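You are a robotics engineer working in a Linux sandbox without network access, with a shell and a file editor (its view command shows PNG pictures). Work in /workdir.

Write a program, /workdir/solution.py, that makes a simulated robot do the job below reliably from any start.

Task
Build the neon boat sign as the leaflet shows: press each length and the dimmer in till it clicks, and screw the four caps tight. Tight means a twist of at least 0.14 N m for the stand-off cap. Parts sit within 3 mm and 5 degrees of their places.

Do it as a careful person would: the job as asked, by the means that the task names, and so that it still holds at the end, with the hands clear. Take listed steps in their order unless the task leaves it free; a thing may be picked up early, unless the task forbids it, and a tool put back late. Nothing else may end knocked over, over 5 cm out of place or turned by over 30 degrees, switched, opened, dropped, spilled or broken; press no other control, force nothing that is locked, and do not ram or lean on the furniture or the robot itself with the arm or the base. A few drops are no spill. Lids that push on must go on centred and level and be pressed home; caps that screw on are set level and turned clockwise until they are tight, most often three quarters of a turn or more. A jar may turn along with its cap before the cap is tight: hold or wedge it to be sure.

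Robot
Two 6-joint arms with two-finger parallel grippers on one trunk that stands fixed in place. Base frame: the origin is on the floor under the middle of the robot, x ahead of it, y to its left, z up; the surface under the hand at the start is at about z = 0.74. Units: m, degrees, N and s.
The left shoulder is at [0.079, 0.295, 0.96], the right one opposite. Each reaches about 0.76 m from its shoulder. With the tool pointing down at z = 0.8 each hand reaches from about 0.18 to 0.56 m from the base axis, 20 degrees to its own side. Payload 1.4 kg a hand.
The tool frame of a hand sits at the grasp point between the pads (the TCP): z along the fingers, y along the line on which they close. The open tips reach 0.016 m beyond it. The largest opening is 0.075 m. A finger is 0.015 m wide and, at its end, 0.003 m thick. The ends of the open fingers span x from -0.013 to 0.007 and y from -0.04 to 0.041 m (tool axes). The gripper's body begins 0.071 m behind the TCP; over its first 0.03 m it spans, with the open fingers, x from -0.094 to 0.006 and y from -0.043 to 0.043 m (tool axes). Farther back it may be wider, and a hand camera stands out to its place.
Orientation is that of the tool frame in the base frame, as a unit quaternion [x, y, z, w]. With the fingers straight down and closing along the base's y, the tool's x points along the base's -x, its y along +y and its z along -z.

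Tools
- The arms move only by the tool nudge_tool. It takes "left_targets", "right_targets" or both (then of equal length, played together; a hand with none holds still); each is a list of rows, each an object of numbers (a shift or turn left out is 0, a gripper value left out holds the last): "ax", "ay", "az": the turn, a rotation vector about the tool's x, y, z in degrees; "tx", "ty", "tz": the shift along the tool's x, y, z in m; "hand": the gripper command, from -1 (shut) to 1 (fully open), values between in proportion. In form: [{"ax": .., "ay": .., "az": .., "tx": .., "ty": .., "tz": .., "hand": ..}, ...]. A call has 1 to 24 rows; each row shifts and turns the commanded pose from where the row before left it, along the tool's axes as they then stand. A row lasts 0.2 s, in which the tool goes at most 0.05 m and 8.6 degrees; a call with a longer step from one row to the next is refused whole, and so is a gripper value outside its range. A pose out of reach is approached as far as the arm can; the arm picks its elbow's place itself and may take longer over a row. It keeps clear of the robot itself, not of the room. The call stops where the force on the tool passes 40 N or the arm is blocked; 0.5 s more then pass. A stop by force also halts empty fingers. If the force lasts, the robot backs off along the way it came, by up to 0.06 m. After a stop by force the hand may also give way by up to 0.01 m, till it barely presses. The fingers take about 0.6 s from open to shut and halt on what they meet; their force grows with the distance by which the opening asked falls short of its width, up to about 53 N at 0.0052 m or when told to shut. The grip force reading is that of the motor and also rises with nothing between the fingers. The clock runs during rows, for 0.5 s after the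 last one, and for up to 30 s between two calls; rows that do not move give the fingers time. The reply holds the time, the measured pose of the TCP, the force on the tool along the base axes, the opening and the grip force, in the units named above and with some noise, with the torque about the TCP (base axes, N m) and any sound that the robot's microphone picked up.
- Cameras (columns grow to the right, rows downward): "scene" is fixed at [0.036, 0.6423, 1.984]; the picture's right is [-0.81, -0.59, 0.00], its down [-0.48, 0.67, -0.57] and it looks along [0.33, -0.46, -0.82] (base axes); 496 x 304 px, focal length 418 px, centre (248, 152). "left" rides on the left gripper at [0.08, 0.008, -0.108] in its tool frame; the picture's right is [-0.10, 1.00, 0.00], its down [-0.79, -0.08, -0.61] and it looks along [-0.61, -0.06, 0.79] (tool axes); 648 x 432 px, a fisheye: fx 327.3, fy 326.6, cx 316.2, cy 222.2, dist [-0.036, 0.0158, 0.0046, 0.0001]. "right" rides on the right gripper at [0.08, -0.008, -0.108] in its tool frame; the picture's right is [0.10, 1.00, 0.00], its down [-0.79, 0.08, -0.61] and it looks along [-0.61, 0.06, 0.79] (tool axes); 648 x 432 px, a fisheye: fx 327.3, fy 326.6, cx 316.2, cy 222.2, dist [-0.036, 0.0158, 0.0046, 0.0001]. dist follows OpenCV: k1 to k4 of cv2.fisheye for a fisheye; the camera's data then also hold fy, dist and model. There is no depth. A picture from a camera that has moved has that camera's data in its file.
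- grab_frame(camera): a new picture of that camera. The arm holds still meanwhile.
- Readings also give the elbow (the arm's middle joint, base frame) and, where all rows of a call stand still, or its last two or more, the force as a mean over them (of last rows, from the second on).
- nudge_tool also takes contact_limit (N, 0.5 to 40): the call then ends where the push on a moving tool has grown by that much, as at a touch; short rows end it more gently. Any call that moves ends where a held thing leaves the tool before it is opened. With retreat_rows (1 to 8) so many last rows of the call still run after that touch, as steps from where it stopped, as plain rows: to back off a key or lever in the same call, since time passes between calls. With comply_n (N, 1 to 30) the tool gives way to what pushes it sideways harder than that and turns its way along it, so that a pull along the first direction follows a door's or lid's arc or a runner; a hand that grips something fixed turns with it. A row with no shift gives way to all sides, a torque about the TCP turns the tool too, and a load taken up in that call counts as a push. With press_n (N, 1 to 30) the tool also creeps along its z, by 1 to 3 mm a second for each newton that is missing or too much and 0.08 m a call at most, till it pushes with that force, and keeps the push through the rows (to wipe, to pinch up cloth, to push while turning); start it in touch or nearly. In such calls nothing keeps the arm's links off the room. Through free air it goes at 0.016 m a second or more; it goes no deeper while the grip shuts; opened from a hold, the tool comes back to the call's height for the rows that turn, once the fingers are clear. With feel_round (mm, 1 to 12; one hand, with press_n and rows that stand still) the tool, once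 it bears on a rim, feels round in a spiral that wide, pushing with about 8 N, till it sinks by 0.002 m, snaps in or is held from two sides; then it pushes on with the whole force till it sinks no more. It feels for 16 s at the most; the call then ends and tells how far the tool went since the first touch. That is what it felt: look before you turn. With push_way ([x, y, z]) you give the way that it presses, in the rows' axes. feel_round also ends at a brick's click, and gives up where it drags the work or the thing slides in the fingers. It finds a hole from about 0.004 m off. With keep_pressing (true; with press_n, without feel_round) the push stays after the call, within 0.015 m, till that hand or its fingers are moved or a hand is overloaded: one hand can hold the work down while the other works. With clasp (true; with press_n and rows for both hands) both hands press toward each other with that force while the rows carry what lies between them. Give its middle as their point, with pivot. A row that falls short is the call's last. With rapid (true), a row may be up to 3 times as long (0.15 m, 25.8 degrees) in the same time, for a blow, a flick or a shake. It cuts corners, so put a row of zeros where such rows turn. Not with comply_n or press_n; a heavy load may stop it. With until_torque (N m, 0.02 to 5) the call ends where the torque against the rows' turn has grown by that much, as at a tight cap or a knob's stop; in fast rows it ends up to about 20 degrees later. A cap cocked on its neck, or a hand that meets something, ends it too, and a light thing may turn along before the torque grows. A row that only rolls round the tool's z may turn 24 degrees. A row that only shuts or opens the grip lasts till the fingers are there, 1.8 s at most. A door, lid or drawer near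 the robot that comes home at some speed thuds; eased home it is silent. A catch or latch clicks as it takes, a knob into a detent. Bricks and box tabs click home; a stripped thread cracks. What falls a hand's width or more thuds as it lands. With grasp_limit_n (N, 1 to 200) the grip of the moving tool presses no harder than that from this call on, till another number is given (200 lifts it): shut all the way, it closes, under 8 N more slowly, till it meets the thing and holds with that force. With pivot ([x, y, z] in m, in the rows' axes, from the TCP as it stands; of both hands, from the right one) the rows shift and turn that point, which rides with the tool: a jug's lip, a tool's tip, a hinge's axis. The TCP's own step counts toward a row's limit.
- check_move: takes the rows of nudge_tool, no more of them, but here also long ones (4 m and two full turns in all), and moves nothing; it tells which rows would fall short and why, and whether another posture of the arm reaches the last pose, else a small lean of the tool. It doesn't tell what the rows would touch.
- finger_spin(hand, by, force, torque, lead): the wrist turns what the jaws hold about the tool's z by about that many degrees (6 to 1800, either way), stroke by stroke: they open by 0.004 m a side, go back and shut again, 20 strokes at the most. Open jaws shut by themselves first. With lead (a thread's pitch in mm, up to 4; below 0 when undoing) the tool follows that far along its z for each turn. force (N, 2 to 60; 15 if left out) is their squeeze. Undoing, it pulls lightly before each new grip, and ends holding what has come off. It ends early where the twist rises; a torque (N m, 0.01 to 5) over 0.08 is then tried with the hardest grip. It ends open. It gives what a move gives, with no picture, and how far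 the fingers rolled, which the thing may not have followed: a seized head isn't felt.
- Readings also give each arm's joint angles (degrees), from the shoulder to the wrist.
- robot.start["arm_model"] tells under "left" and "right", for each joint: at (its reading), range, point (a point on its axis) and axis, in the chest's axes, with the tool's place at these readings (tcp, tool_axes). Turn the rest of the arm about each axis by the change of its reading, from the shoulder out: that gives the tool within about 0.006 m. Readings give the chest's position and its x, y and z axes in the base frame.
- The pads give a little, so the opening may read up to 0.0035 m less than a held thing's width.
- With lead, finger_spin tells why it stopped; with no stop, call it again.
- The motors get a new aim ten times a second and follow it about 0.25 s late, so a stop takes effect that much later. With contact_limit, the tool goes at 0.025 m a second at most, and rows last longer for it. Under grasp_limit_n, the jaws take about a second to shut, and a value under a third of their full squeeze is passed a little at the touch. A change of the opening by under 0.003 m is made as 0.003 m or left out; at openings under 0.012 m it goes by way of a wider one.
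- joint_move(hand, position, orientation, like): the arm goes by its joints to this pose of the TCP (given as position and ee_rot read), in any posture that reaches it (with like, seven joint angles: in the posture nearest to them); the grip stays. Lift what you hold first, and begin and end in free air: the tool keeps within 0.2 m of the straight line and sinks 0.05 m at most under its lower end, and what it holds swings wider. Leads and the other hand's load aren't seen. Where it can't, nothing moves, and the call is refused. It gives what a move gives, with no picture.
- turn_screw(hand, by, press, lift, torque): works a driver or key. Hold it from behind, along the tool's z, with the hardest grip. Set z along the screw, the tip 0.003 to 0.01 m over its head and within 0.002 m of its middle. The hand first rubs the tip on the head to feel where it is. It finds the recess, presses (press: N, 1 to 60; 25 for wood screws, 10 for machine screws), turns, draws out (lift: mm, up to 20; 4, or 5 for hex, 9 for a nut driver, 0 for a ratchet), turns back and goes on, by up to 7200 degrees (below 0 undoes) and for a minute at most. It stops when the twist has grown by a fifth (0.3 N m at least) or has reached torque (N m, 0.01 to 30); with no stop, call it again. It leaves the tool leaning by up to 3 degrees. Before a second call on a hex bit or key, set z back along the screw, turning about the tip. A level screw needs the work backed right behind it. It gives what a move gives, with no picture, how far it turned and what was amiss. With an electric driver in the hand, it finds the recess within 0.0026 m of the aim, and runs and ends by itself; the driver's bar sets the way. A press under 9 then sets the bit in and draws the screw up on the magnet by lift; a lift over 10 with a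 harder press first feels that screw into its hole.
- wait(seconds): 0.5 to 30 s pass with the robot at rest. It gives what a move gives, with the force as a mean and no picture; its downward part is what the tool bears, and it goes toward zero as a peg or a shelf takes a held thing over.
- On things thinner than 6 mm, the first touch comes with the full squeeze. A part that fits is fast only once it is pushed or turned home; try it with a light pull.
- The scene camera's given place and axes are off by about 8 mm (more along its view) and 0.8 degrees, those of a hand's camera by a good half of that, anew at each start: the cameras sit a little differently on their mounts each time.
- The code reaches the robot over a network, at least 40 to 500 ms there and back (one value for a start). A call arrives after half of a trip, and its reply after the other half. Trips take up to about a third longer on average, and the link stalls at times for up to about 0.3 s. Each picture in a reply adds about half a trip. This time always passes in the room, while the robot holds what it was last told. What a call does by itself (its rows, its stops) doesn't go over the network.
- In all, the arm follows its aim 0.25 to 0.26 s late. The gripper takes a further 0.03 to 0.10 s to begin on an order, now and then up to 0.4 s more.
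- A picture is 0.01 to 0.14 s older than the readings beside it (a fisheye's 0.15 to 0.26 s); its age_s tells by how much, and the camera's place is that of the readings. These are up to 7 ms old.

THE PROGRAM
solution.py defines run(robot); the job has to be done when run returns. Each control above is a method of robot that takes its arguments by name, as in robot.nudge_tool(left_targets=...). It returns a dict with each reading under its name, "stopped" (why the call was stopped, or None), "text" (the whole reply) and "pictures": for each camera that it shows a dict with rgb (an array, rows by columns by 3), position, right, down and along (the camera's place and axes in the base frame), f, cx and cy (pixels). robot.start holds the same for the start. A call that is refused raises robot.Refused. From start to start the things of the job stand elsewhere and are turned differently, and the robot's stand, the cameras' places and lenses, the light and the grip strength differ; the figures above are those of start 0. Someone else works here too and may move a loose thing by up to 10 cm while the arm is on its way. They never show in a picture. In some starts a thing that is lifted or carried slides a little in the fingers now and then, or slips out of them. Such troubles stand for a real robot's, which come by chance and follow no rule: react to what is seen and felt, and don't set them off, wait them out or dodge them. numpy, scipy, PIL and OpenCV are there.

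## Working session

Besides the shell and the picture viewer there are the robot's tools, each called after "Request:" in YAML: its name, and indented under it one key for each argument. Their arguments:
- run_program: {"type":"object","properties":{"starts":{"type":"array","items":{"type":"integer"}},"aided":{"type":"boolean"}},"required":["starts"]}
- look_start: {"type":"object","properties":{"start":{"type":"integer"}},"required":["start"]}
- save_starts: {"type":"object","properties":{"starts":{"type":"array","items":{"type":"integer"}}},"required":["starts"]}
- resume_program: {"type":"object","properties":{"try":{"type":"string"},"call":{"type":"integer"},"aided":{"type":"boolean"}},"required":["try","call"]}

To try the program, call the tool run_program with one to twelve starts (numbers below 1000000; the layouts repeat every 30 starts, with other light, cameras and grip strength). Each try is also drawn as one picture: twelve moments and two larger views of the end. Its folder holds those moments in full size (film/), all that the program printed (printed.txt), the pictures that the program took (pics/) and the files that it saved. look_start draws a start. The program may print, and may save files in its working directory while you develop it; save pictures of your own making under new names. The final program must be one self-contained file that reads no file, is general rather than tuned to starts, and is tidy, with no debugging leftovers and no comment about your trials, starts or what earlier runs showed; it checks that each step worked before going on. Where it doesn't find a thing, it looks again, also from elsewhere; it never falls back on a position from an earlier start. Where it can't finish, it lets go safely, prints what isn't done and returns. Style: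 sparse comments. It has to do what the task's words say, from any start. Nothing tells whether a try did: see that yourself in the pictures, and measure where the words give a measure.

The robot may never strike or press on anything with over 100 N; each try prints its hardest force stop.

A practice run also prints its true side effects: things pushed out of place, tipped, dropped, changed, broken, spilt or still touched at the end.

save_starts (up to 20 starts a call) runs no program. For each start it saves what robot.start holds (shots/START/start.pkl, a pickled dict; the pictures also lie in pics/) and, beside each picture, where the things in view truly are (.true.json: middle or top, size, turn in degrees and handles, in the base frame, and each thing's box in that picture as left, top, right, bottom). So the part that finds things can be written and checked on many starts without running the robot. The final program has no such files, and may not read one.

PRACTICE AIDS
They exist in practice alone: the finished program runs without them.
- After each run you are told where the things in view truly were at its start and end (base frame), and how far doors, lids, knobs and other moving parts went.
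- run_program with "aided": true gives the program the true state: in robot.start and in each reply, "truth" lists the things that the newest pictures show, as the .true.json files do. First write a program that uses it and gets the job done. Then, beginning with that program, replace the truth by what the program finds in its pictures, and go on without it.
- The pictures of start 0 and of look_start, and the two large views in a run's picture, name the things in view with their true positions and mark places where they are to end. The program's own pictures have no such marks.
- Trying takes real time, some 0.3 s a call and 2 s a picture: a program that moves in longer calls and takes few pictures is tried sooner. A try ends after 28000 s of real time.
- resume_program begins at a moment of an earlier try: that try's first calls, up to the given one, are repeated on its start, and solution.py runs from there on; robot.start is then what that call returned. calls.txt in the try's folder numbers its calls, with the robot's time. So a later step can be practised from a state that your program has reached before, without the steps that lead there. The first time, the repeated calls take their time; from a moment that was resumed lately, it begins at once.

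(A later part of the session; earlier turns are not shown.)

```bash
cd /workdir; cat src/80_work.py
```

```text
# ---------------------------------------------------------------- picking and placing

GRIP_FORCE = 45
IN_GRIP = (0.0012, 0.0008, 0.0012, 1.5, 1.5, 2.5)
SLID, CAP_SLID = (0.006, 0.004, 0.006, 10, 10, 5), (0.003, 0.003, 0.003, 3, 3, 1)


def way_out(tool):
    """Upward along the plane of the pads."""
    closing = tool[:3, 1]
    return unit(UP - closing * closing[2])


def fingertips(arm):
    return apply(arm.tool, (0, 0, 0.014))


def least_share(thing):
    """How much of a loose part's outline has to show."""
    return 0.5 if thing.shape.name == 'cap' else 0.55 if is_raised(thing.pose) else 0.7


class Handler(Cell):
    """Moves loose parts about."""

    def widest_opening(self, arm, tool, least):
        relief = Relief(self.bench)
        room = relief.clearance(arm, tool, least)
        for extra in (0.012, 0.008, 0.004):
            if all(relief.clearance(arm, tool, least + e) >= min(room, 0.001) for e in np.arange(0.002, extra + 0.003, 0.002)):
                return least + extra
        return least

    def confirm(self, thing, picture, fit):
        """Brings a part's pose up to date; if the fit does not show it, the part has to be found anew."""
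        log('  spot',picture.number,thing.shape.name,fit.count,'%.2f'%fit.share,'sd %.1f'%(1000*np.sqrt(np.trace(fit.covariance[:2,:2]))),untwist(inv(thing.pose)@fit.pose)*S6) #dbg
        raised = is_raised(thing.pose)
        if fit.share < least_share(thing) or np.sqrt(np.trace(fit.covariance[:2, :2])) > (0.01 if raised else 0.0065):
            self.misses.append(thing.pose[:3, 3])
            self.bench.forget(thing)
            self.bench.note(picture)
            raise Trouble('the %s does not lie where it was seen' % thing.shape.name)
        thing.pose, thing.distance = settled(fit.pose), norm(fit.pose[:3, 3] - picture.camera[:3, 3])

    def find_foot(self, thing, contrary):
        """Looks at a length on its side from beside it, to tell its sharp-edged foot from its rounded top."""
        def rate_eyes(eyes):
            x, y, z = apply(inv(thing.pose), eyes).T
            return ((np.degrees(np.arctan2(abs(y), z)) - 43) / 6) ** 2 + (x / 0.12) ** 2

        middle = thing.pose[:3, 3]
        views = (self.view(self.nearest_arm(middle), middle, distance, room=0.02, rate_eyes=rate_eyes)
                 for distance in max(0.13 + thing.shape.radius, 0.18) + np.array([0, 0.04, 0.09]))
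        picture = next(filter(None, views), None)
        if picture:
            facing = apply(inv(thing.pose), picture.camera[:3, 3])[1] > 0
            _, (_, toward), (_, away) = fit_resting(picture, thing.shape, thing.pose @ pose(turn(2, 0 if facing else 180)), WIDE)
            log('  FOOT',picture.number,'eye',apply(inv(thing.pose),picture.camera[:3,3])*1000,[round(float(f.misfit*f.visible),1) for f in (toward,away)],contrary) #dbg
            fit = toward if shows_crease(picture, thing.shape, toward.pose) != contrary else away
            fit.share = max(toward.share, away.share)
            self.confirm(thing, picture, fit)
        thing.foot_known = True

    def overlook(self, arm, thing, tool):
        """Looks at a part from a little behind a pose of the hand; gives the picture and the part's pose as this arm sees it."""
        expected = thing.pose
        overlooks = np.r_[tool @ pose(None, np.outer((0.09, 0.07, 0.05), -UP)), [shifted(tool, HOVER * UP)]]
        self.travel(arm, [overlooks[np.isfinite(strain(arm, overlooks, 0)).argmax()]], WIDE_OPEN)
        picture = arm.look()
        ways = fit_resting(picture, thing.shape, expected, WIDE)
        log('  ways',[round(float(f.misfit*f.visible),1) for _,f in ways]) #dbg
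        shape, fit = likeliest(ways)
        self.confirm(thing, picture, fit)
        if shape is not thing.shape:
            thing.shape, thing.foot_known = shape, False
            raise Trouble('the %s rests on another side than expected' % shape.name)
        lies = pose(expected[:3, :3], fit.pose[:3, 3]) if shape.name == 'cap' else ways[shape is not shape.upright][1].pose
        thing.pose = settled(lies)
        return picture, lies

    def approach(self, move):
        """Brings the hand to just over a part, by two pictures; gives the part's pose as this arm sees it."""
        arm, thing, shape, planned = move.arm, move.thing, move.thing.shape, move.thing.pose
        first, lies = self.overlook(arm, thing, planned @ move.hold)
        if norm(apply(planned, shape.line) - apply(thing.pose, shape.line)).max() > 0.012:
            raise Trouble('the %s has moved' % shape.name)
        tool = lies @ move.hold
        opening = move.opening if move.kind == 'roll' else self.widest_opening(arm, thing.pose @ move.hold, move.opening)
        way = way_out(tool)
        arm.glide(arm.joints(np.array([shifted(tool, 0.04 * way), arm.near(tool, 0.02 * way)])), opening)
        if is_raised(lies):
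            fit = fit_shape([first, arm.look()], shape, lies, (0.006, 0.006, 0.006, 5, 5, 3), (12, 8, 5, 3))
        else:
            fit = fit_shape([arm.look()], shape, lies, (0.003, 0.003, 0.0015, 0.3, 0.3, 2), (8, 5, 3))
        log('  close',fit.count,'%.2f'%fit.share,untwist(inv(lies)@fit.pose)*S6,'open',opening,'z %.1f'%(1000*(fit.pose[2,3]-TABLE_Z))) #dbg
        if fit.share < 0.75 * least_share(thing):
            raise Trouble('the %s has moved' % shape.name)
        return fit.pose

    def roll_over(self, move):
        """Sets one fingertip on a length that lies on its side and spreads the fingers, which tips it onto its foot."""
        arm, thing = move.arm, move.thing
        lies = self.approach(move)
        touch = lies @ move.hold
        arm.settle(arm.raised(touch, 0.006), arm.aiming_weights([fingertips(arm)]), 2)
        arm.sink_to(touch, 0.003 + 0.025 * jacobian(arm.hand, arm.q)[2, 1] ** 2)
        log('  touch miss',apply(inv(lies),arm.tool[:3,3])*1000-move.hold[:3,3]*1000,'F',arm.force) #dbg
        self.bench.remove(thing)
        thing = Thing(thing.shape.upright, thing.pose @ pose(None, (0, 0.0135, 0)))
        self.bench.things.append(thing)
        arm.send(np.linspace(arm.aim, arm.aim + arm.nod(arm.q, 0.005), len(SPREAD))[1:], SPREAD[1:])
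        log('  drag miss',apply(inv(lies),arm.tool[:3,3])*1000-move.hold[:3,3]*1000,'F',arm.force,'w',arm.width) #dbg
        arm.glide(arm.joints(np.array([shifted(touch, height * UP) for height in (0.015, HOVER)])))
        self.overlook(arm, thing, shifted(touch, lies[:3, 1] * 0.012))
        log('  ROLLED') #dbg

    def close_on(self, arm, tool, shape, leeway):
        """Comes down around a part and grips it; gives how far the hand was off along its pads."""
        arm.ease(tool)
        arm.settle(tool, tries=3)
        log('  grip miss',arm.miss(tool)*S6) #dbg
        miss = arm.miss(tool)[:3]
        if max(abs(miss @ tool[:3, 1]), 1.4 * -miss[2], norm(miss) / 2) > leeway:
            raise Trouble('the fingers do not get round the %s' % shape.name)
        along_pads = untwist(inv(tool) @ arm.tool) * (1, 0, 1, 0, 1, 0)
        arm.grip(0, grasp_limit_n=GRIP_FORCE)
        if not self.fills_grip(arm, shape):
            raise Trouble('the fingers have missed the %s' % shape.name)
        return twist(along_pads)

    def take(self, move):
        arm, thing = move.arm, move.thing
        tool = self.approach(move) @ move.hold
        self.grasp = self.first_grasp = move.squared @ self.close_on(arm, tool, thing.shape, 0.009 if is_raised(thing.pose) else 0.006)
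        self.bench.remove(thing)
        self.held = thing
        arm.glide(arm.joints(np.array([shifted(arm.tool, HOVER * UP)])))
        self.check_hold(arm, arm.look())

    def fills_grip(self, arm, shape):
        return max(shape.width - 0.011, 0.003) < arm.width < shape.width + 0.004

    def check_hold(self, arm, picture):
        """Finds how the part sits in the fingers; gives its pose and its shape as squashed by them."""
        def attempt(scale, spreads, reaches):
            shape = held.squashed(self.grasp, scale)
            return fit_shape([picture], shape, arm.tool @ inv(self.first_grasp), spreads, reaches,
                             apply(self.grasp, (0, 0, 0.012)), arm.tool @ inv(self.grasp)), shape

        def doubt(attempted):
            return 4 * attempted[0].misfit * attempted[0].visible + attempted[0].surprise

        held = self.held.shape
        if not self.fills_grip(arm, held):
            raise Trouble('the %s has slipped out' % held.name)
        squash = (arm.width + 0.0008) / held.width
        scales = (1,) if held.name == 'cap' else (1, 0.96, 0.92) if squash > 0.85 else squash + np.array([0, -0.04, 0.04])
        wide = CAP_SLID if held.name == 'cap' else SLID
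        SHOTS[-1].update(held=held.name,grasp=self.grasp,first=self.first_grasp,side=held is not held.upright) #dbg
        best = min((attempt(s, IN_GRIP, r) for s in scales for r in ((4, 3, 3), (10, 6, 4, 3, 3))), key=doubt)
        slid = min((attempt(s, wide, (18, 14, 10, 6, 4, 3, 3)) for s in scales), key=doubt)
        log('  hold',picture.number,'w %.1f'%(arm.width*1000),best[0].count,'%.2f %.2f'%(best[0].share,slid[0].share),'doubt %.0f %.0f'%(doubt(best),doubt(slid)),untwist(self.first_grasp@inv(arm.tool)@best[0].pose)*S6) #dbg
        better = slid[0].share > max(best[0].share + 0.08, 0.65 * (held.name == 'cap')) or best[0].surprise > 40
        if better and doubt(slid) < doubt(best) - 40:
            log('  SLID',untwist(self.first_grasp@inv(arm.tool)@slid[0].pose)*S6) #dbg
            best, self.first_grasp = slid, inv(slid[0].pose) @ arm.tool
        self.grasp = inv(best[0].pose) @ arm.tool
        return best[0].pose, best[1]

    def back_out(self, arm):
        tool, way = arm.tool, way_out(arm.tool)
        arm.ease(shifted(tool, 0.008 * way))
        arm.glide(arm.joints(np.array([shifted(tool, 0.016 * way), shifted(tool, 0.016 * way + 0.026 * UP)])))

    def let_go(self, arm, opening):
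        self.held = None
        arm.grip(opening)
        self.back_out(arm)

    def put(self, arm, spot):
        thing = self.held
        tool = spot @ set_down(thing.shape, self.grasp)
        self.travel(arm, [shifted(tool, HOVER * UP), arm.near(tool, 0.016 * UP)])
        self.check_hold(arm, arm.look())
        tool = spot @ set_down(thing.shape, self.grasp)
        arm.ease(shifted(tool, -0.006 * UP))
        log('  put miss',arm.miss(tool)*S6,'F',arm.force) #dbg
        if arm.miss(tool)[2] < -0.008:
            raise Trouble('something is in the way of the %s' % thing.shape.name)
        lies = arm.tool @ inv(self.grasp)
        thing.pose, thing.distance, thing.foot_known = flat_pose(*lies[:2, 3], TABLE_Z, yaw_of(lies)), 0.6, False
        self.bench.things.append(thing)
        self.let_go(arm, thing.shape.width + 0.012)

    def set_aside(self, arm):
        """Puts what the hand holds on a free spot of the table."""
        shape = self.held.shape
        spots, crowded = self.bench.free_spots(shape)
        tools = spots @ set_down(shape, self.grasp)
        cost = crowded + strain(arm, tools) + 3 * norm(tools[:, :3, 3] - arm.tool[:3, 3]) + self.random.random(len(tools)) / 2
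        best = np.argsort(cost)[:min(np.isfinite(cost).sum(), 300)]
        best = best[Relief(self.bench).clearance(arm, shifted(tools[best], 0.004 * UP), shape.width + 0.012) > 0]
        if not len(best):
            raise Trouble('there is no room for the %s' % shape.name)
        self.put(arm, spots[best[0]])


# ---------------------------------------------------------------- fitting parts to the board

PRESSES, HARD_ENOUGH = (14, 22, 30, 37, MOST_PUSH), 32  # N
ENTRY = 0.007  # how far over its seat a part meets the clips' lead-ins
ON_TOP = 0.008  # and how far over it the part rests on the clips
NUDGES = (0, -0.0017, 0.0017, -0.0032, 0.0032)


def key_points(place):
    """Where a part has to go in: at its ends and its clips."""
    return np.r_[place.shape.line[[0, -1]], np.c_[place.clips, np.zeros(len(place.clips))]]


def line_of_sight(arm, board):
    """The way from the camera to the fingertips, in the board's axes, for each metre over the ground."""
    ray = (fingertips(arm) - apply(arm.tool, arm.mount[:3, 3])) @ board[:3, :3]
    return ray / norm(ray[:2])


class Fitter(Handler):
    def sight(self, arm, board):
        """Finds the held part and the board in one picture; gives the board's pose as this arm sees it."""
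        picture = arm.look()
        held = [self.check_hold(arm, picture)] if self.held else []
        SHOTS[-1].update(board=board,states=[p.state for p in self.bench.places]) #dbg
        fit = fit_board(picture, self.bench.places, board, (0.004, 0.004, 0.003, 1, 1, 1), (8, 5, 3, 3), held)
        log('  board',picture.number,fit.count,'%.2f'%fit.share,untwist(inv(board)@fit.pose)*S6,'sd',np.sqrt(np.diag(fit.covariance))[:3]*1000) #dbg
        if fit.share < 0.45:
            self.board_in_doubt = True
            raise Trouble('the board is not where it was')
        return fit.pose

    def come_over(self, arm, tool, above, opening=None):
        """Goes to a pose above one on the board, and notes if the board has shifted."""
        board = self.bench.board
        self.travel(arm, [shifted(board @ tool, HOVER * UP), above], opening)
        seen = self.sight(arm, board)
        if norm((seen @ tool - board @ tool)[:2, 3]) > 0.003:
            log('  BOARD SHIFTED') #dbg
            self.calibration.move_board(seen)
        return seen

    def hover(self, arm, seat):
        """The pose from which the shoulder lowers the held part into the lead-ins, just clear of the clips."""
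        entry = shifted(seat @ self.grasp, ENTRY * UP)
        lowest = apply(arm.raised(entry, 0.01) @ inv(self.grasp), self.held.shape.points)[:, 2].min()
        return arm.raised(entry, 0.01 + seat[2, 3] - SEAT_HEIGHT + CLIP_HEIGHT + 0.005 - lowest)

    def line_up(self, arm, place, board, seat):
        weights = arm.aiming_weights(apply(arm.tool @ inv(self.grasp), key_points(place)))
        arm.settle(self.hover(arm, board @ seat), weights, 2.5, 2)
        board = self.sight(arm, board)
        arm.settle(self.hover(arm, board @ seat), weights, 1.5, 5)
        log('  hover miss',arm.miss(self.hover(arm, board@seat))*S6,'worst %.1f'%abs(weights@arm.miss(self.hover(arm, board@seat))).max()) #dbg
        return board

    def gauge(self, arm, place, board, seat):
        """Looks how far the held part's ends and clip points are from their places; gives the board's pose too."""
        points = key_points(place)
        if self.clicked:
            return board, 0 * points
        board = self.sight(arm, board)
        off = apply(inv(board) @ arm.tool @ inv(self.grasp), points) - apply(seat, points)
        log('  off',off.T.ravel()*1000,'F',arm.force,true_of(self.robot,place.shape.name)) #dbg
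        return board, off

    def press(self, arm, middle):
        """Presses harder and harder till the click, at last leaning over beyond the part's middle; then eases off."""
        rest, beyond = arm.aim, middle + 0.8 * (middle - fingertips(arm)) * (1, 1, 0)
        with contextlib.suppress(Trouble):
            for force in PRESSES:
                if self.clicked or not arm.push(middle, force) or norm(arm.force) > HARD_ENOUGH:
                    break
            if not self.clicked and norm(beyond - middle) > 0.004:
                arm.push(beyond, force)
        arm.jump(rest)

    def note_click(self, place):
        if self.clicked and place.shape.name != 'cap':
            place.state = 'seated'
        self.listen_anew()

    def bring(self, arm, place):
        """Carries the held part over its place; gives the board's pose, and the part's pose on the board."""
        cost, seat, short = (a[0] for a in rate_seats(self.bench, Relief(self.bench), arm, place, self.grasp[None]))
        if not np.isfinite(cost):
            raise Trouble('the %s cannot be seated from this grip' % place.shape.name)
        above, seat = arm.raised(shifted(seat @ self.grasp, ENTRY * UP), 0.016), inv(self.bench.board) @ seat
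        self.listen_anew()
        return self.come_over(arm, seat @ self.grasp, above), seat, short

    def leave(self, arm, place, board):
        place.state, place.turned = 'loose', 0
        self.let_go(arm, self.widest_opening(arm, self.bench.board @ inv(board) @ arm.tool, place.shape.width + 0.006))
        self.note_click(place)
        log('  end',self.robot.time) #dbg

    def seat(self, arm, places):
        """Lowers the held part into the first place that it fits, and presses it in."""
        place, nudges = places[0], [0, *NUDGES]
        board, seat, short = self.bring(arm, place)
        for attempt, nudge in enumerate(nudges):
            ray = line_of_sight(arm, board)
            aimed = shifted(seat, nudge * ray * (1, 1, 0))
            board = self.line_up(arm, place, board, aimed)
            if place.shape.name == 'wave' and arm.width < 0.009 and len(places) > 1:  # it fills the grip only over its own place
                log('  WRONG TWIN') #dbg
                self.held.misfits.append(place)
                return self.seat(arm, places[1:])
            arm.sink_to(board @ seat @ self.grasp, -0.003)
            board, off = self.gauge(arm, place, board, seat)
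            if not self.clicked and off[:, 2].mean() < max(0.007, short + 0.0025):
                self.press(arm, apply(board @ seat, place.shape.centre))
                log('  PRESSED',place.shape.name,self.clicked,'short %.1f'%(short*1000)) #dbg
                board, off = self.gauge(arm, place, board, seat)
            if off[:, 2].max() < 0.006:
                return self.leave(arm, place, board)
            if attempt == 0:  # heights and distances along the line of sight err together
                nudges[1] = np.clip((off[:, 2].mean() - ON_TOP) / ray[2], -0.003, 0.003)
            arm.sink_to(self.hover(arm, board @ aimed), 0)
        raise Trouble('the %s does not go into its place' % place.shape.name)

    def press_again(self, move, place):
        """Presses a part that lies loose between its clips: with the fingertips on its top, or with a new grip."""
        arm, tool = move.arm, place.seat @ move.hold
        log('TOP',place.shape.name,arm.hand,move.kind,move.opening,move.hold[:3,3]*1000,'cost %.1f'%move.cost,'tilt %.0f'%angle_between(tool[:3,2],-UP),'t',self.robot.time,'call',self.robot.count) #dbg
        board = self.come_over(arm, tool, arm.near(self.bench.board @ tool, 0.02 * UP), move.opening)
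        if move.kind == 'poke':
            arm.settle(arm.raised(shifted(board @ tool, 0.002 * UP), 0.008), arm.aiming_weights([fingertips(arm)]), 2)
            arm.sink_to(board @ tool, 0.002)
        else:
            arm.settle(arm.near(board @ tool, 0.02 * UP), tries=2)
            self.close_on(arm, shifted(board @ tool, MM * UP), place.shape, 0.006)
        log('  touch',(apply(inv(board),arm.tool[:3,3])-tool[:3,3])*1000,'F',arm.force) #dbg
        self.press(arm, fingertips(arm) if move.kind == 'poke' else apply(board @ place.seat, place.shape.centre))
        log('  PRESSED',place.shape.name,self.clicked) #dbg
        if move.kind == 'regrip':
            arm.grip(move.opening)
        self.back_out(arm)
        self.note_click(place)
        if place.state != 'seated':
            raise Trouble('the %s does not click' % place.shape.name)
```

```bash
cd /workdir; cat src/85_caps.py src/90_job.py; cat dev/harness.py dev/x12.py dev/x13.py; cat dev/build.py
```

```text
# ---------------------------------------------------------------- screwing the caps tight

CAP_OPENING = 0.034
CAP_LIFT = 0.02  # takes the fingers over the cap and its neighbours
CAP_GRIP = 34  # so light that the fingers slip before a thread suffers
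TIGHT = 0.17  # N m
STROKE_STEP = 7.5
LEAST_TURN, MOST_TURN = 900, 1700  # degrees that a cap takes from its stud's tip to tight
CAP_NUDGES = np.array([(-0.5, 0), (-0.5, 0), (-1.7, 0), (0.7, 0), (-0.5, 1), (-0.5, -1), (-2.9, 0), (1.9, 0),
                       (-1.7, -1.2), (0.7, 1.2), (-1.7, 1.2), (0.7, -1.2)]) * MM  # along and across the line of sight
ABOUT_CAP = np.diag(1 / np.r_[0.003, 0.003, 0.0025, np.radians([2, 2, 6])])


def longest_stroke(relief, arm, seat, hold):
    """A cap's poses along the longest clockwise turn that the hand can give it from this grip."""
    caps = seat @ pose(turn(2, -np.arange(0, 720, STROKE_STEP)))
    free = rate(relief, arm, caps @ hold, CAP_OPENING) < 3
    run = max(np.split(np.arange(len(free)), np.flatnonzero(~free)), key=len)[1:]
    return caps[run[max(len(run) - 20, 0) // 2:][:20]]


class CapFitter(Fitter):
    def set_on_stud(self, arm, place):
        """Lowers the held cap at one spot after another, till it drops over its stud."""
        board, seat, _ = self.bring(arm, place)
        for along, across in CAP_NUDGES:
            ray = line_of_sight(arm, board)
            aimed = shifted(seat, along * ray * (1, 1, 0) + across * np.cross(UP, ray))
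            board = self.line_up(arm, place, board, aimed)
            arm.sink_to(board @ seat @ self.grasp, 0.001)
            board, (off, *_) = self.gauge(arm, place, board, seat)
            log('  along %.1f across %.1f z %.1f slope %.2f'%(off[:2]@ray[:2]*1000,off@np.cross(UP,ray)*1000,off[2]*1000,ray[2])) #dbg
            if off[2] < STUD.height - 0.0027 and norm(off[:2]) < 0.006:
                return self.leave(arm, place, board)
            farther = np.clip((STUD.height - off[2]) / ray[2], -0.004, 0.004)  # it rests on the stud's tip, which tells its distance
            self.grasp = self.first_grasp = inv(shifted(arm.tool @ inv(self.grasp), farther * board[:3, :3] @ ray)) @ arm.tool
            arm.sink_to(self.hover(arm, board @ aimed), 0)
        raise Trouble('the cap does not go onto its stud')

    def choose_stroke(self, place):
        """An arm, and its poses on the board for a long stroke; a different one at each try."""
        relief, board, options = Relief(self.bench), self.bench.board, []
        for arm, (pitch, hold) in itertools.product(self.arms.values(), zip(PITCHES, grasps_for(place.shape).tools[::2])):
            tools = longest_stroke(relief, arm, board @ place.seat, hold) @ hold
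            if len(tools) > 3:
                options.append((40 / (len(tools) - 1) + (pitch / 45) ** 2 + strain(arm, tools).max() / 2, arm, inv(board) @ tools))
        if not options:
            raise Trouble('a cap is out of reach')
        _, arm, tools = sorted(options, key=lambda option: option[0])[(place.tries - 1) % min(len(options), 3)]
        return arm, tools

    def grip_cap(self, arm, place, tool):
        """Comes down around a cap that sits on its stud, and grips it."""
        arm.settle(arm.near(tool, CAP_LIFT * UP), ABOUT_CAP, 0.7, 3)
        arm.ease(tool)
        miss=arm.miss(tool) #dbg
        arm.settle(tool, ABOUT_CAP, 1, 2)
        log('  cap miss',miss[:3]*1000,arm.miss(tool)[:3]*1000) #dbg
        if norm(arm.miss(tool)[:3]) > 0.007:
            raise Trouble('the fingers do not get round the cap')
        arm.grip(0, grasp_limit_n=CAP_GRIP)
        if arm.width < 0.01 and place.turned < 100 and place.tries > 1:
            place.state, self.last_seen = 'empty', tool[:3, 3]
        if abs(arm.width - place.shape.width) > 0.003:
            raise Trouble('the fingers have missed the cap')

    def stroke(self, arm, axis, degrees):
        """Turns the gripped cap clockwise; gives how far it went, and whether the twist stopped it."""
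        start, resisted = arm.tool, False
        spins = pose(turn(2, -np.arange(0, degrees + 1, STROKE_STEP)[1:]), -0.003 * UP)
        path = arm.joints(axis @ spins @ inv(axis) @ start)
        try:
            arm.glide(path[np.cumprod(~np.isnan(path[:, 0]), dtype=bool)], until_torque=TIGHT)
        except Trouble as stop:
            resisted = 'torque' in str(stop)
            if not resisted:
                raise
        return -yaw_of(arm.tool @ inv(start)), resisted

    def screw_tight(self, place):
        """Turns a cap stroke by stroke, till it resists the twist twice in a row."""
        arm, tools = self.choose_stroke(place)
        opening = min(self.widest_opening(arm, self.bench.board @ tool, CAP_OPENING) for tool in tools[::2])
        log('CAP',arm.hand,place.seat[:2,3],'stroke',(len(tools)-1)*STROKE_STEP,'tilt %.0f'%angle_between(tools[0,:3,2],-UP),'open',opening,'t',self.robot.time,'call',self.robot.count) #dbg
        board, resisted_before = self.come_over(arm, tools[0], arm.near(self.bench.board @ tools[0], CAP_LIFT * UP), opening), False
        while True:
            hh=cap_height(self,board,place) #dbg
            self.grip_cap(arm, place, board @ tools[0])
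            turned, resisted = self.stroke(arm, board @ place.seat, (len(tools) - 1) * STROKE_STEP)
            log('  stroke',round(turned),resisted,'sum %.0f'%place.turned,hh,'w %.1f'%(arm.width*1000),'M',arm.reply[arm.hand+'_moment'],'board',board[:2,3]*1000,'%.1f'%yaw_of(board),'t',self.robot.time) #dbg
            place.turned += turned
            arm.grip(opening)
            if (resisted and resisted_before and turned < 35) or place.turned > MOST_TURN:
                break
            done, resisted_before = tools[:max(round(turned / STROKE_STEP), 1)], resisted
            back = np.r_[[shifted(arm.tool, CAP_LIFT * part * UP) for part in (0.5, 1)], shifted(board @ done[:0:-2], CAP_LIFT * UP)]
            back = arm.joints(np.r_[back, [arm.near(board @ tools[0], CAP_LIFT * UP)]])
            arm.glide(back[~np.isnan(back[:, 0])])
            board = self.sight(arm, board)
        probe(self,arm,board,place,tools,opening) #dbg
        self.back_out(arm)
        self.calibration.move_board(board)
        if not resisted or place.turned < LEAST_TURN * (place.tries < 3):
            place.turned = min(place.turned, LEAST_TURN)
            raise Trouble('the cap does not screw tight')
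        place.state = 'seated'
# ---------------------------------------------------------------- the job

TRIES = 7  # setbacks allowed for each part
MOST_TIME = 5500  # s
MISHAPS = (Trouble, ValueError, cv2.error)


class Lost(Trouble):
    """No more of a kind of part can be found or reached."""


class Job(CapFitter):
    def __init__(self, robot):
        super().__init__(robot)
        self.last_seen, self.move, self.failed = TABLE[:3, 3], None, []

    def choices(self, places):
        """Pairs of a loose part and a place for it: parts on the board first, then the most promising, then the closest."""
        def rank(pair):
            thing, place = pair
            misses = sum(norm(at - thing.pose[:3, 3]) < 0.02 for at in self.misses)
            return (misses - is_raised(thing.pose) * 1.6 + thing.misfits.count(place) - len(thing.misfits) / 2
                    + norm(thing.pose[:3, 3] - (self.bench.board @ place.seat)[:3, 3]) / 4)

        pairs = [(thing, place) for thing in self.bench.things for place in places if thing.shape.upright is place.shape]
        return [pair for pair in sorted(pairs, key=rank) if rank(pair) < 2.9]

    def plan(self, places):
        for thing, place in self.choices(places):
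            self.last_seen = thing.pose[:3, 3]
            if thing.shape is not place.shape and not thing.foot_known:
                self.find_foot(thing, sum(move.kind == 'roll' for move in self.failed) == 5)
            move = Planner(self.bench, list(self.arms.values()), thing, place, self.failed).best()
            if move:
                return move, place
        return None

    def search(self, places):
        """Looks for a part that can be taken: from all sides where one was last seen, then all over the table."""
        last, fallen = self.last_seen[:2], self.last_seen[2] > BOARD_Z
        spots = sorted(grid((0.28, 0.46, 0.64), np.arange(-0.63, 0.64, 0.18)), key=lambda spot: norm(spot - last))
        looks = [(last, h) for h in (0, 60, -60)] + [(spot, h) for h in (0, 50) for spot in spots]
        for spot, heading in looks:
            picture = self.view(self.nearest_arm(spot), (*spot, TABLE_Z + 0.01), 0.25, (heading, -10, 0))
            if picture:
                self.bench.note(picture, places[0].shape if fallen or heading == 50 else None)
                log('  search',picture.number,spot,[(t.shape.name,t.pose[:3,3]) for t in self.bench.things if t.shape.upright is places[0].shape],true_of(self.robot,places[0].shape.name)) #dbg
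                planned = self.plan(places)
                if planned or any(place.state == 'loose' for place in places):
                    return planned
        raise Lost('no %s can be found within reach' % places[0].shape.name)

    def fasten(self, place):
        place.tries += 1
        if place.shape.name == 'cap':
            return self.screw_tight(place)
        self.move = plan_press(self.bench, self.arms.values(), place, self.failed)
        if not self.move:
            raise Trouble('there is no room to press the %s' % place.shape.name)
        self.press_again(self.move, place)

    def advance(self, places):
        """One move toward filling one of these like places."""
        planned = all(place.state == 'empty' for place in places) and (self.plan(places) or self.search(places))
        for place in places:
            if place.state == 'loose':
                return self.fasten(place)
        move, place = planned
        self.move = move
        log('MOVE',place.shape.name,move.arm.hand,'cost %.1f'%move.cost,move.kind,None if move.spot is None else move.spot[:2,3],'from',move.thing.pose[:3,3],'to',place.seat[:2,3],'hold',move.hold[:3,3]*1000,'tilt %.0f'%angle_between(move.hold[:3,2],-UP),'t',self.robot.time,'call',self.robot.count) #dbg
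        if move.kind == 'roll':
            return self.roll_over(move)
        self.take(move)
        if move.kind == 'carry':
            self.put(move.arm, move.spot)
        elif place.shape.name == 'cap':
            self.set_on_stud(move.arm, place)
        else:
            self.seat(move.arm, [place] + [p for p in places if p is not place and p not in move.thing.misfits])

    def clear_hand(self, arm):
        if self.held and not self.fills_grip(arm, self.held.shape):
            self.last_seen, self.held = (arm.tool @ inv(self.grasp))[:3, 3], None
        if Relief(self.bench).clearance(arm, arm.tool, arm.width) < 0.02:
            self.back_out(arm) if self.held else self.let_go(arm, arm.width + 0.008)
        if self.board_in_doubt:
            self.find_board_again(arm)
        if self.held:
            self.set_aside(arm)

    def recover(self):
        """Gets the hand empty and clear after a setback."""
        for _ in range(3):
            with contextlib.suppress(*MISHAPS):
                return self.clear_hand(self.busy)
        with contextlib.suppress(*MISHAPS):
            self.let_go(self.busy, self.busy.width + 0.012)

    def fill(self, places):
        """Works at a step of the leaflet till its places are filled, or it has failed too often."""
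        self.failed, self.misses, setbacks = [], [], 0
        for place in places:
            place.tries = 0
        while setbacks < TRIES * len(places) and (unfilled := [p for p in places if p.state != 'seated' and p.tries < TRIES - 1]):
            if max(arm.reply['time_s'] for arm in self.arms.values()) > MOST_TIME:
                raise Trouble('the time is up')
            self.move = None
            try:
                self.advance(unfilled)
                setbacks += 0.25
            except Lost as lost:
                log('LOST',lost) #dbg
                return
            except MISHAPS as trouble:
                log('TROUBLE',trouble,'' if isinstance(trouble,Trouble) else traceback.format_exc()) #dbg
                setbacks += 1
                self.failed += [self.move] if self.move else []
                self.recover()

    def inspect(self):
        """Looks over the board; a place that is seen to be bare has to be filled again."""
        places, counts = self.bench.places, 0
        for arm, x in itertools.product(self.arms.values(), (-0.05, 0.05)):
            picture = self.view(arm, self.bench.board[:3, 3] + (x, 0.06 * SIDE[arm.hand], 0), 0.27)
            fit = picture and fit_board(picture, places, self.bench.board, (0.004,) * 3 + (1,) * 3, (8, 5, 3, 3))
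            if fit and fit.share > 0.5:
                counts = counts + np.array([coverage(picture, p.shape, fit.pose @ p.seat) for p in places])
        log('INSPECT',np.transpose(counts)) #dbg
        for place, (shown, coloured) in zip(places, counts + np.zeros((len(places), 2))):
            if place.state == 'seated' and shown > 15 and coloured < 0.15 * shown:
                place.state = 'empty'

    def build(self):
        self.survey()
        for _ in range(2):
            for _, step in itertools.groupby(self.bench.places, lambda place: place.shape):
                self.fill(list(step))
            self.inspect()
            if all(place.state == 'seated' for place in self.bench.places):
                return


def run(robot):
    job = Job(robot)
    try:
        job.build()
    except MISHAPS as trouble:
        print('Stopped:', trouble)
        job.recover()
    for arm in job.arms.values():
        with contextlib.suppress(*MISHAPS):
            job.park(arm)
    undone = [place.shape.name for place in job.bench.places if place.state != 'seated']
    print('Not done: ' + ', '.join(undone) if undone else 'The sign is built.')
import pickle,os,time,traceback,re
np.set_printoptions(precision=2,suppress=True,linewidth=200)
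LOG=open('log.txt','w');SHOTS=[];LAST=[];CALLS=[]
S6=np.array([1000,1000,1000,57.3,57.3,57.3])
def log(*a): print(*a,file=LOG,flush=True)
class Spy:
    def __init__(s,robot,count=0): s._r=robot;s.start=robot.start;s.Refused=robot.Refused;s.count=count;s.truth=robot.start.get('truth');s.time=robot.start.get('time_s',0)
    def __getattr__(s,name):
        f=getattr(s._r,name)
        def call(**k):
            try: r=f(**k)
            except s.Refused as e: log('  REFUSED',name,str(e)[:300]);raise
            s.count+=1;s.time=r.get('time_s',s.time)
            if r.get('pictures'): s.truth=r.get('truth')
            CALLS.append((s.count,name,k,{a:b for a,b in r.items() if a not in('pictures','truth')}))
            extra=[l for l in r['text'].splitlines() if not re.match(r'(time_s|left_|right_|chest|right joints|left joints|stops so far)',l)]
            if extra and name!='grab_frame': log('  #%d %s: %s'%(s.count,name,' | '.join(extra)[:400]))
            return r
        return call
_look=Arm.look
def look(arm):
    p=_look(arm);p.number=len(SHOTS);LAST[:]=[p]
    SHOTS.append(dict(call=arm.robot.count,hand=arm.hand,q=p.q,tool=p.tool,mount=p.mount,gain=arm.gain,width=arm.width,truth=arm.robot.truth,force=arm.force));return p
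Arm.look=look
class _P(pickle.Pickler):
    def persistent_id(s,o):
        if isinstance(o,Spy): return 'robot'
        if isinstance(o,type) and globals().get(o.__name__) is o and o.__module__==Arm.__module__: return 'class '+o.__name__
def checkpoint(w,tag,*more):
    with open('ck_%s.pkl'%tag,'wb') as f: _P(f).dump((w.robot.count,w,more))
    log('checkpoint',tag,'call',w.robot.count,'t',w.robot.time)
def restore(robot,path):
    spy=Spy(robot) if robot else None
    class U(pickle.Unpickler):
        def persistent_load(s,i): return spy if i=='robot' else globals()[i[6:]]
    count,w,more=U(open(path,'rb')).load()
    if spy: spy.count=count
    return (w,*more)
def true_of(robot,name):
    t=robot.truth;t=t['things'] if isinstance(t,dict) else t or []
    return [(x['centre'],x['yaw'],x.get('tilt')) for x in t if name in x['name']]
def guarded(f):
    def run(robot):
        pickle.dump({k:v for k,v in robot.start.items() if k!='pictures'},open('start.pkl','wb'))
        try: f(robot)
        except Exception: s=traceback.format_exc();log(s);print(s[-600:])
        finally: pickle.dump((SHOTS,CALLS),open('calls.pkl','wb'))
    return run
def cap_height(job,board,place):
    p=LAST[0];g=board@place.seat;f=fit_shape([p],place.shape,g,(.0002,.0002,.004,1,1,1),(8,5,3,3))
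    return 'pic %d h %.1f (%.2f)'%(p.number,1000*(inv(g)@f.pose)[2,3],f.share)
def probe(*a): pass
def groups(job):
    out={}
    for p in job.bench.places: out.setdefault(p.shape,[]).append(p)
    return list(out.values())
_adv=Job.advance
class Enough(Exception): pass
def advance(job,places):
    if job.robot.time>2700 or open('log.txt').read().count('TROUBLE')>30: raise Enough
    if places[0].shape is not getattr(job,'ck_shape',None) or len(places)!=job.ck_n: checkpoint(job,'c%d'%job.robot.count)
    job.ck_shape,job.ck_n=places[0].shape,len(places)
    _adv(job,places)
Job.advance=advance
_survey=Job.survey
def survey(job):
    _survey(job);log('THINGS',[(t.shape.name,t.pose[:2,3].round(3).tolist()) for t in job.bench.things],'board',job.bench.board[:2,3],'%.0f'%yaw_of(job.bench.board))
Job.survey=survey
_run=run
@guarded
def run(robot):
    log('key',round(robot.start['left_position'][0],4));spy=Spy(robot);_run(spy);log('END',spy.time,spy.count)
class Enough(Exception): pass
KEYS={}
for _s in range(40):
    _d=pickle.load(open('/workdir/shots/%d/start.pkl'%_s,'rb'));KEYS[(*np.round(_d['left_position'],4),*np.round(_d['right_position'],4))]=_s
# r=roll only, n=normal, p=no in-grip press, g=regrip first, c=cap at stud rank (few strokes)
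PLAN={1:'r4 r3 n6 c0',10:'r9 r10 n6 n11',12:'r7 r4 n1 c3',20:'r2 r3 p6 c0',28:'r4 r9 p5 c1',0:'r4 r10 p8 c3',26:'r7 r2 g6 p12',18:'r3 r10 n5 p1',16:'r9 r7 n8 c3',22:'r4 r2 n6 p11'}
_adv=Job.advance
def advance(job,places):
    if job.robot.time>job.limit or open('log.txt').read().count('TROUBLE')>10: raise Enough
    if job.mode=='r' and all(t.shape is t.shape.upright for t in job.bench.things if t.shape.upright is places[0].shape): raise Lost('rolled')
    checkpoint(job,'c%d'%job.robot.count)
    _adv(job,places)
Job.advance=advance
_press=Job.press
def press(job,arm,middle):
    if job.mode in 'pg' and job.held: return
    _press(job,arm,middle)
Job.press=press
_pp=plan_press
def plan_press(bench,arms,place,failed):
    return _pp(bench,arms,place,failed+[Move('poke',0,None,None,None)]*4*(MODE[0]=='g'))
MODE=['']
@guarded
def run(robot):
    global MOST_TURN,LEAST_TURN
    k=np.r_[robot.start['left_position'],robot.start['right_position']];s=KEYS[min(KEYS,key=lambda a:norm(k-a))];log('start',s)
    robot=Spy(robot);job=Job(robot);job.survey();checkpoint(job,'survey');job.limit=420
    log('THINGS',[(t.shape.name,t.pose[:2,3].round(3).tolist()) for t in job.bench.things])
    G=groups(job);studs=sorted(G[-1],key=lambda p:min(norm((job.bench.board@p.seat)[:2,3]-arm_root(h)[:2]) for h in SIDE))
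    MOST_TURN=330
    _st=Job.screw_tight
    def screw(job,place):
        try: _st(job,place)
        except Trouble as t:
            if 'screw tight' not in str(t): raise
            place.state='seated'
    Job.screw_tight=screw
    try:
        for item in PLAN[s].split():
            job.mode,i=item[0],int(item[1:]);MODE[0]=job.mode
            job.fill(studs[i:i+1] if job.mode=='c' else G[i] if i!=11 else sorted(G[i],key=lambda p:-(job.bench.board@p.seat)[0,3])[:1])
    except Enough: pass
    log('END',robot.time)
import sys,glob
s='\n\n'.join(open(f).read().rstrip()+'\n' for f in sorted(glob.glob('/workdir/src/*.py')))
if not sys.argv[1:]: s=''.join(l for l in s.splitlines(True) if not l.rstrip().endswith('#dbg'))
for f in sys.argv[1:]: s+='\n\n'+open(f).read()
open('/workdir/solution.py','w').write(s);compile(s,'s','exec');print(len(s.splitlines()),'lines')
```

```bash
cd /workdir; grep -n -A1 "^def \|^class \|^    def " src/30_vision.py | grep -v "^--" | cut -c1-190 | head -120; cat dev/sub.py; cat dev/plantest.py; sed -n 1,200p dev/mock.py | wc -l
```

```text
11:def sample(image, at):
12-    at = np.asarray(at, np.float32)
18:def disc(radius):
19-    return cv2.getStructuringElement(cv2.MORPH_ELLIPSE, (2 * radius + 1,) * 2)
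22:def table_gain(rgb, otherwise):
23-    """Channel gains that give the green table top its usual colour."""
30:class Picture:
31:    def __init__(self, shot, gain, mount, opening):
32-        self.focal, self.centre = np.array([shot['f'], shot['fy']]), np.array([shot['cx'], shot['cy']])
39:    def set_mount(self, mount):
40-        self.mount = mount
50:    def place(self, tool):
51-        self.tool, self.camera = tool, tool @ self.mount
53:    def project(self, points):
54-        off = np.maximum(norm(points[..., :2]), 1e-9)
59:    def mask(self, colour, shade=0.0):
60-        """One where the picture has this colour, and the given value where it has it in shade."""
70:    def pixels(self, frame, points):
71-        return self.project(apply(inv(self.camera) @ frame, points))
74:def plane_points(half, step, z=0.0):
75-    x, y = (np.arange(-h, h + step / 2, step) for h in half)
81:def profiles(picture, to_camera, points, across, reach):
82-    """Pixel rows across the given points, in half-pixel steps, and a pixel's size at each."""
89:def summit(strength, choice, steps):
90-    rows, best = np.arange(len(choice)), choice.argmax(1).clip(2, len(steps) - 3)
95:def measure_edges(picture, to_camera, points, across, reach, inside, clear):
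96-    """Finds, across each point, where a mask ends. Gives offsets (px), pixel sizes, found and visible."""
105:def measure_lines(picture, to_camera, points, across, reach, widths, clear):
106-    """The same for thin light lines of the given apparent widths."""
119:class Fit:
120-    """Refines a pose on measured edges. The guess is trusted as far as the spreads (m, degrees) about the pivot say.
123:    def __init__(self, measure, guess, spreads, reaches, pivot=(0, 0, 0), start=None, swell=0.001):
124-        prior = np.diag(1 / np.r_[spreads[:3], np.radians(spreads[3:]), swell] ** 2)
146:def outline_in(picture, frame, shape):
147-    eye = apply(inv(frame), picture.camera[:3, 3])
154:def shape_edges(picture, frame, shape, reach, clear=None):
155-    to_camera = inv(picture.camera) @ frame
163:def fit_shape(pictures, shape, guess, spreads, reaches, pivot=(0, 0, 0), start=None):
164-    return Fit(lambda frame, reach: [shape_edges(p, frame, shape, reach) for p in pictures],
168:def fit_mount(hand, pictures):
169-    """Finds the camera's true place on the hand from the outline of the fingers."""
170:    def outline(picture):
171-        points, across = [], []
180:    def backdrop(picture):
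181-        return picture.mask('table') + picture.mask('floor') * (picture.hsv[..., 2] > 80)
183:    def measure(to_camera, reach):
184-        for p, (points, across) in zip(pictures, outlines):
204:def printed_lines(places):
205-    lines = [apply(p.seat, p.shape.line[1:-1]) * (1, 1, 0) for p in places if p.state == 'empty' and p.shape.width < 0.013]
210:def board_rim():
211-    t = np.linspace(-0.95, 0.95, 30)
217:def covered(picture, solids):
218-    """The picture's clear pixels, less those behind the given (pose, shape) pairs."""
227:def fit_board(picture, places, guess, spreads, reaches, held=(), start=None):
228-    lines, along = printed_lines(places)
236:    def measure(frame, reach):
237-        to_camera = inv(picture.camera) @ frame
255:def best_match(image, anchors, patterns, weights):
256-    """Lays each pattern of weighted points (in cells) at each anchor; gives the best score and anchor of each."""
263:def spun(points, yaws):
264-    return apply(pose(turn(2, np.asarray(yaws, float))), points)[..., :2]
267:def align_board(picture, places, guess):
268-    """Slides, turns and scales the pattern of lines and parts till it lies on the picture."""
281:def find_board_near(picture, places, guesses):
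282-    fits = [fit_board(picture, places, align_board(picture, places, g), (0.03,) * 3 + (5,) * 3, (10, 8, 6, 4, 3, 3))
288:def search_board(picture, places):
289-    """Looks for the board anywhere on the table; gives its fit or None."""
315:class Thing:
316-    """A loose part: from how far away it was seen, and the places that it has been found not to fit."""
318:    def __init__(self, shape, frame, distance=0.6, misfits=()):
319-        self.shape, self.pose, self.distance = shape, settled(frame), distance
323:def is_raised(frame):
324-    return frame[2, 3] > TABLE_Z + 0.012
327:def settled(frame):
328-    return frame if is_raised(frame) else flat_pose(*frame[:2, 3], TABLE_Z, yaw_of(frame))
332:def pattern(shape):
333-    """Points on a part (weight 1) and around it (negative), from the middle of its line, for a number of yaws."""
345:def fit_resting(picture, shape, guess, reaches=(8, 5, 3, 3)):
346-    """Fits a loose part in each way that it may rest: on its foot, or, if straight, on either side."""
355:def likeliest(ways):
356-    return min(ways, key=lambda way: way[1].misfit)
359:def shows_crease(picture, shape, frame):
360-    """Whether a length on its side has the sharp edge of its foot where this pose puts it."""
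368:def top_view(picture, height):
369-    """Where the cells of the table top lie in the picture, and which of them it shows well."""
377:def tint(shape):
378-    return 'grey' if shape.colour in ('white', 'steel') else shape.colour
381:def find_parts(picture, shapes, skip, level=TABLE_Z):
382-    """The parts that the picture shows whole at this level, outside the cells to be skipped."""
408:def match_blob(picture, kinds, image, cells, level):
409-    """Explains a blob, or a piece of it, by the kind of part that fits best."""
425:def is_whole(picture, shape, frame):
426-    """Whether the part's outline shows all round; on the open table, at both its ends too."""
434:def coverage(picture, shape, frame):
435-    """Along a part at this pose: how many points the picture shows, and how many of them in the part's colour."""
def sub(f,*pairs):
    s=open(f).read()
    for a,b in zip(pairs[::2],pairs[1::2]):
        assert s.count(a)==1,(f,a,s.count(a));s=s.replace(a,b)
    open(f,'w').write(s)
exec(open('/workdir/dev/load.py').read());exec(open('/workdir/dev/truth.py').read())
import os
class R: pass
def setup(s,seed=0):
    r=R();r.start=pickle.load(open(f'/workdir/shots/{s}/start.pkl','rb'))
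    arms={h:Arm(r,h) for h in SIDE};cal=Calibration(arms);th=things(s);b=[t for t in th if 'board' in t['name']][0]
    cal.board=flat_pose(*b['centre'][:2],BOARD_Z,b['yaw']);bench=Bench(cal);rng=np.random.default_rng(s+seed)
    sh={p.shape.name:p.shape for p in bench.places}
    for t in th:
        n=t['name'].replace('neon ','')
        if n not in sh: continue
        k=sh[n];yaw=t['yaw']+(90 if n in('mast','dimmer') else 0)
        if t['tilt']>45: k=k.on_side;pass
        mid=(k.points.max(0)+k.points.min(0))/2*[1,1,0]
        bench.things.append(Thing(k,flat_pose(*t['centre'][:2],TABLE_Z,yaw)@pose(None,-mid),.3))
    c=bench.cells;near=min(apply(t.pose,t.shape.points)[:,0].min() for t in bench.things)-.015
    near=min(near,apply(cal.board,grid((-.18,.18),(-.135,.135),(0,)))[:,0].min()-.02)
    leaf=(c[...,0]>b['centre'][0]+.24)&(abs(c[...,1]-b['centre'][1]-.03)<.17)&~bench.near_things(.03)
    bench.bare=(c[...,0]>near)&(abs(c[...,1]-b['centre'][1])<.62)&~leaf;bench.open=~leaf;bench.pale=leaf
    while sum(t.shape.name=='cap' for t in bench.things)<4:
        p=np.array([rng.uniform(near+.03,.72),rng.uniform(-.65,-.1),TABLE_Z])
        if norm(p[:2]-[.06,-.3])<.69 and bench.off_board(p)>.03 and min(norm(apply(t.pose,t.shape.line)-p).min() for t in bench.things)>.04 and not(p[0]>b['centre'][0]+.2 and abs(p[1]-b['centre'][1]-.03)<.2):
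            bench.things.append(Thing(sh['cap'],pose(None,p),.3))
    return bench,list(arms.values())
PRESS=os.environ.get('PRESS')
if __name__=='__main__':
  for s in map(int,sys.argv[1:]):
    bench,arms=setup(s);out=[];t0=time.time();n=0
    for place in bench.places:
        th=[t for t in bench.things if t.shape.upright is place.shape]
        th=min(th,key=lambda t:norm(t.pose[:3,3]-(bench.board@place.seat)[:3,3]));o=''
        for k in range(6):
            pl=Planner(bench,arms,th,place);m=pl.best();n+=1
            if m is None: o+='NONE' if any(np.isfinite(c).any() for c in pl.seat_costs.values()) else 'NOSEAT';break
            h=m.arm.hand[0]
            if m.kind=='seat' and place.shape.name=='cap':
                o+='%s%.0f:%d'%(h,m.cost,7.5*len(longest_stroke(pl.relief,m.arm,bench.board@place.seat,m.hold))-7.5);break
            if m.kind=='seat':
                c,seat,short=rate_seats(bench,pl.relief,m.arm,place,m.hold[None]);lean=angle_between(seat[0,:3,2],UP)
                o+='%s%.0f'%(h,m.cost)+('s'*int(short[0]>0))+('/%.0f'%lean if lean>1 else '');break
            o+=h+('R' if m.kind=='roll' else 'M')+('%.0f'%m.cost if m.cost>9 else '')+'>';th.pose=th.pose@pose(None,(0,.0135,0)) if m.kind=='roll' else m.spot
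            if m.kind=='roll': th.shape=th.shape.upright
        else: o+='LOOP'
        bench.things.remove(th)
        if PRESS and place.shape.name!='cap':
            place.state='loose';f=[]
            for k in range(2):
                m=plan_press(bench,arms,place,f);f+=[m]*bool(m);o+='(%s%s%.0f/%.0f)'%(m.kind[0].upper(),m.arm.hand[0],m.cost,m.opening*1000) if m else '(-)'
        place.state='seated';out.append(place.shape.name[:4]+':'+o)
    print(s,n,'%.0fs'%(time.time()-t0),' '.join(out),flush=True)
119
```

```bash
cd /workdir; sed -n '/^def find_parts/,/^def /p' src/30_vision.py; sed -n '/^def is_raised/,/^def /p' src/30_vision.py; sed -n '/^def settled/,/^def /p' src/30_vision.py; sed -n '/^def fit_shape/,/^def /p' src/30_vision.py; cat tmp/far.py
```

```text
def find_parts(picture, shapes, skip, level=TABLE_Z):
    """The parts that the picture shows whole at this level, outside the cells to be skipped."""
    at, clear = top_view(picture, level - TABLE_Z + 0.008)
    things = []
    for colour in sorted({tint(s) for s in shapes}):
        kinds = [s for s in shapes if tint(s) == colour]
        member = sample(picture.mask(colour), at) * clear * ~skip
        table = sample(picture.mask('table') if level == TABLE_Z else 1 - picture.mask(colour), at) * clear
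        image = np.float32(member - table)
        blobs = cv2.morphologyEx(np.uint8(member > 0.5), cv2.MORPH_OPEN, np.ones((2, 2), np.uint8))
        count, labels, boxes, _ = cv2.connectedComponentsWithStats(blobs)
        for label in range(1, count):
            x, y, w, h, area = boxes[label]
            if area > 1500 or table[max(y - 3, 0):y + h + 3, max(x - 3, 0):x + w + 3].sum() < 2 * (w + h):
                continue
            blob = cv2.dilate(np.uint8(labels[y:y + h, x:x + w] == label), disc(1))
            cells = np.argwhere(blob)[:, ::-1] + (x, y)
            for _ in range(3):
                thing = (image[cells[:, 1], cells[:, 0]] > 0.5).sum() > 20 and match_blob(picture, kinds, image, cells, level)
                if not thing:
                    break
                things.append(thing)
                line = apply(inv(TABLE) @ thing.pose, thing.shape.line)[:, :2]
                cells = cells[norm(cells[:, None] * CELL - TABLE_HALF - line).min(1) > thing.shape.width / 2 + 0.012]
    return things


def match_blob(picture, kinds, image, cells, level):
def is_raised(frame):
    return frame[2, 3] > TABLE_Z + 0.012


def settled(frame):
def settled(frame):
    return frame if is_raised(frame) else flat_pose(*frame[:2, 3], TABLE_Z, yaw_of(frame))


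@functools.cache
def pattern(shape):
def fit_shape(pictures, shape, guess, spreads, reaches, pivot=(0, 0, 0), start=None):
    return Fit(lambda frame, reach: [shape_edges(p, frame, shape, reach) for p in pictures],
               guess, spreads, reaches, pivot, start, 0.5)


def fit_mount(hand, pictures):
exec(open('/workdir/dev/plantest.py').read().split("if __name__")[0])
def gr(shape,skews,rolls,end=False,pitches=(-15,0,12,24,30,36,41,45,49,52)):
    line=resample(shape.line,.002);picks=np.unique(np.linspace(2,len(line)-3,min(len(line)-4,15)).round().astype(int))
    sites,heads=line[picks],np.degrees(np.arctan2(*tangents(line)[picks,1::-1].T));w=shape.width
    if end: sites,heads,w=np.zeros((1,3)),np.array([90.]),2*line[-1,0]
    i,about,pitch,roll,skew=grid(range(len(sites)),(0,180),pitches,rolls,skews).T;i=i.astype(int);s=np.radians(abs(skew));sl=np.sin(np.radians(abs(roll)))
    span=(w+(.011+.007*(pitch>30))*np.sin(s))/np.cos(s);op=span+.008/np.cos(s)
    tip=np.maximum(.0025,.0012+((op-span)/2+.0027)*sl);bite=shape.height-tip-span*sl
    mid={}
    for a in pitches:
        pad=PAD@(turn(1,-a)@DOWN).T;mid[a]=pad[pad[:,2]<pad[:,2].min()+.0065,0].mean(),pad[:,2].min()
    ahead,low=np.array([mid[a] for a in pitch]).T;rise=(tip+span/2*sl-.007)/np.cos(np.radians(roll))-low
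    T=pose(turn(2,heads[i]),sites[i]+.007*UP)@pose(turn(2,skew)@turn(0,roll))@pose(turn(2,about))@pose(turn(1,-pitch)@DOWN,np.c_[-ahead,0*rise,rise])
    room=np.minimum(picks,len(line)-1-picks)[i]*.002
    ok=(bite>.004)&(op<.075)&(end|(room>span/2*np.sin(s)+.003))
    return T[ok],np.ceil(op[ok]*500)/500
for s in range(30):
    bench,arms=setup(s);out=[]
    for place in bench.places:
        th=[t for t in bench.things if t.shape.upright is place.shape];th=min(th,key=lambda t:norm(t.pose[:3,3]-(bench.board@place.seat)[:3,3]))
        if place.shape.name=='cap': break
        RL=Relief(bench)
        def best(*a,**k):
            T,op=gr(th.shape,*a,**k);return min(rate(RL,arm,th.pose@T,op).min(initial=np.inf) for arm in arms)
        a=best((0,-16,16,-30,30),(0,))
        if a>2.5:
            c=apply(th.pose,th.shape.centre);arm=min(arms,key=lambda a:norm(c[:2]-arm_root(a.hand)[:2]));v=(c-arm_root(arm.hand))[:2]
            ang=abs((yaw_of(th.pose)-np.degrees(np.arctan2(v[1],v[0]))+90)%180-90)
            out.append('%s%s d%.0f a%.0f A%.1f r10:%.1f s44:%.1f s54:%.1f%s'%(place.shape.name[:7],'_'*(th.shape is not th.shape.upright),norm(v)*1000,ang,a,best((0,-16,16,-30,30),(-10,10,-15,15)),best((-44,44,-37,37),(0,-7,7)),best((-54,54),(0,)),' end:%.1f'%best((0,-10,10),(0,-5,5),True) if th.shape.radius<.03 and place.shape.name!='gull' else ''))
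        bench.things.remove(th);place.state='seated'
    if out: print(s,' | '.join(out),flush=True)
```

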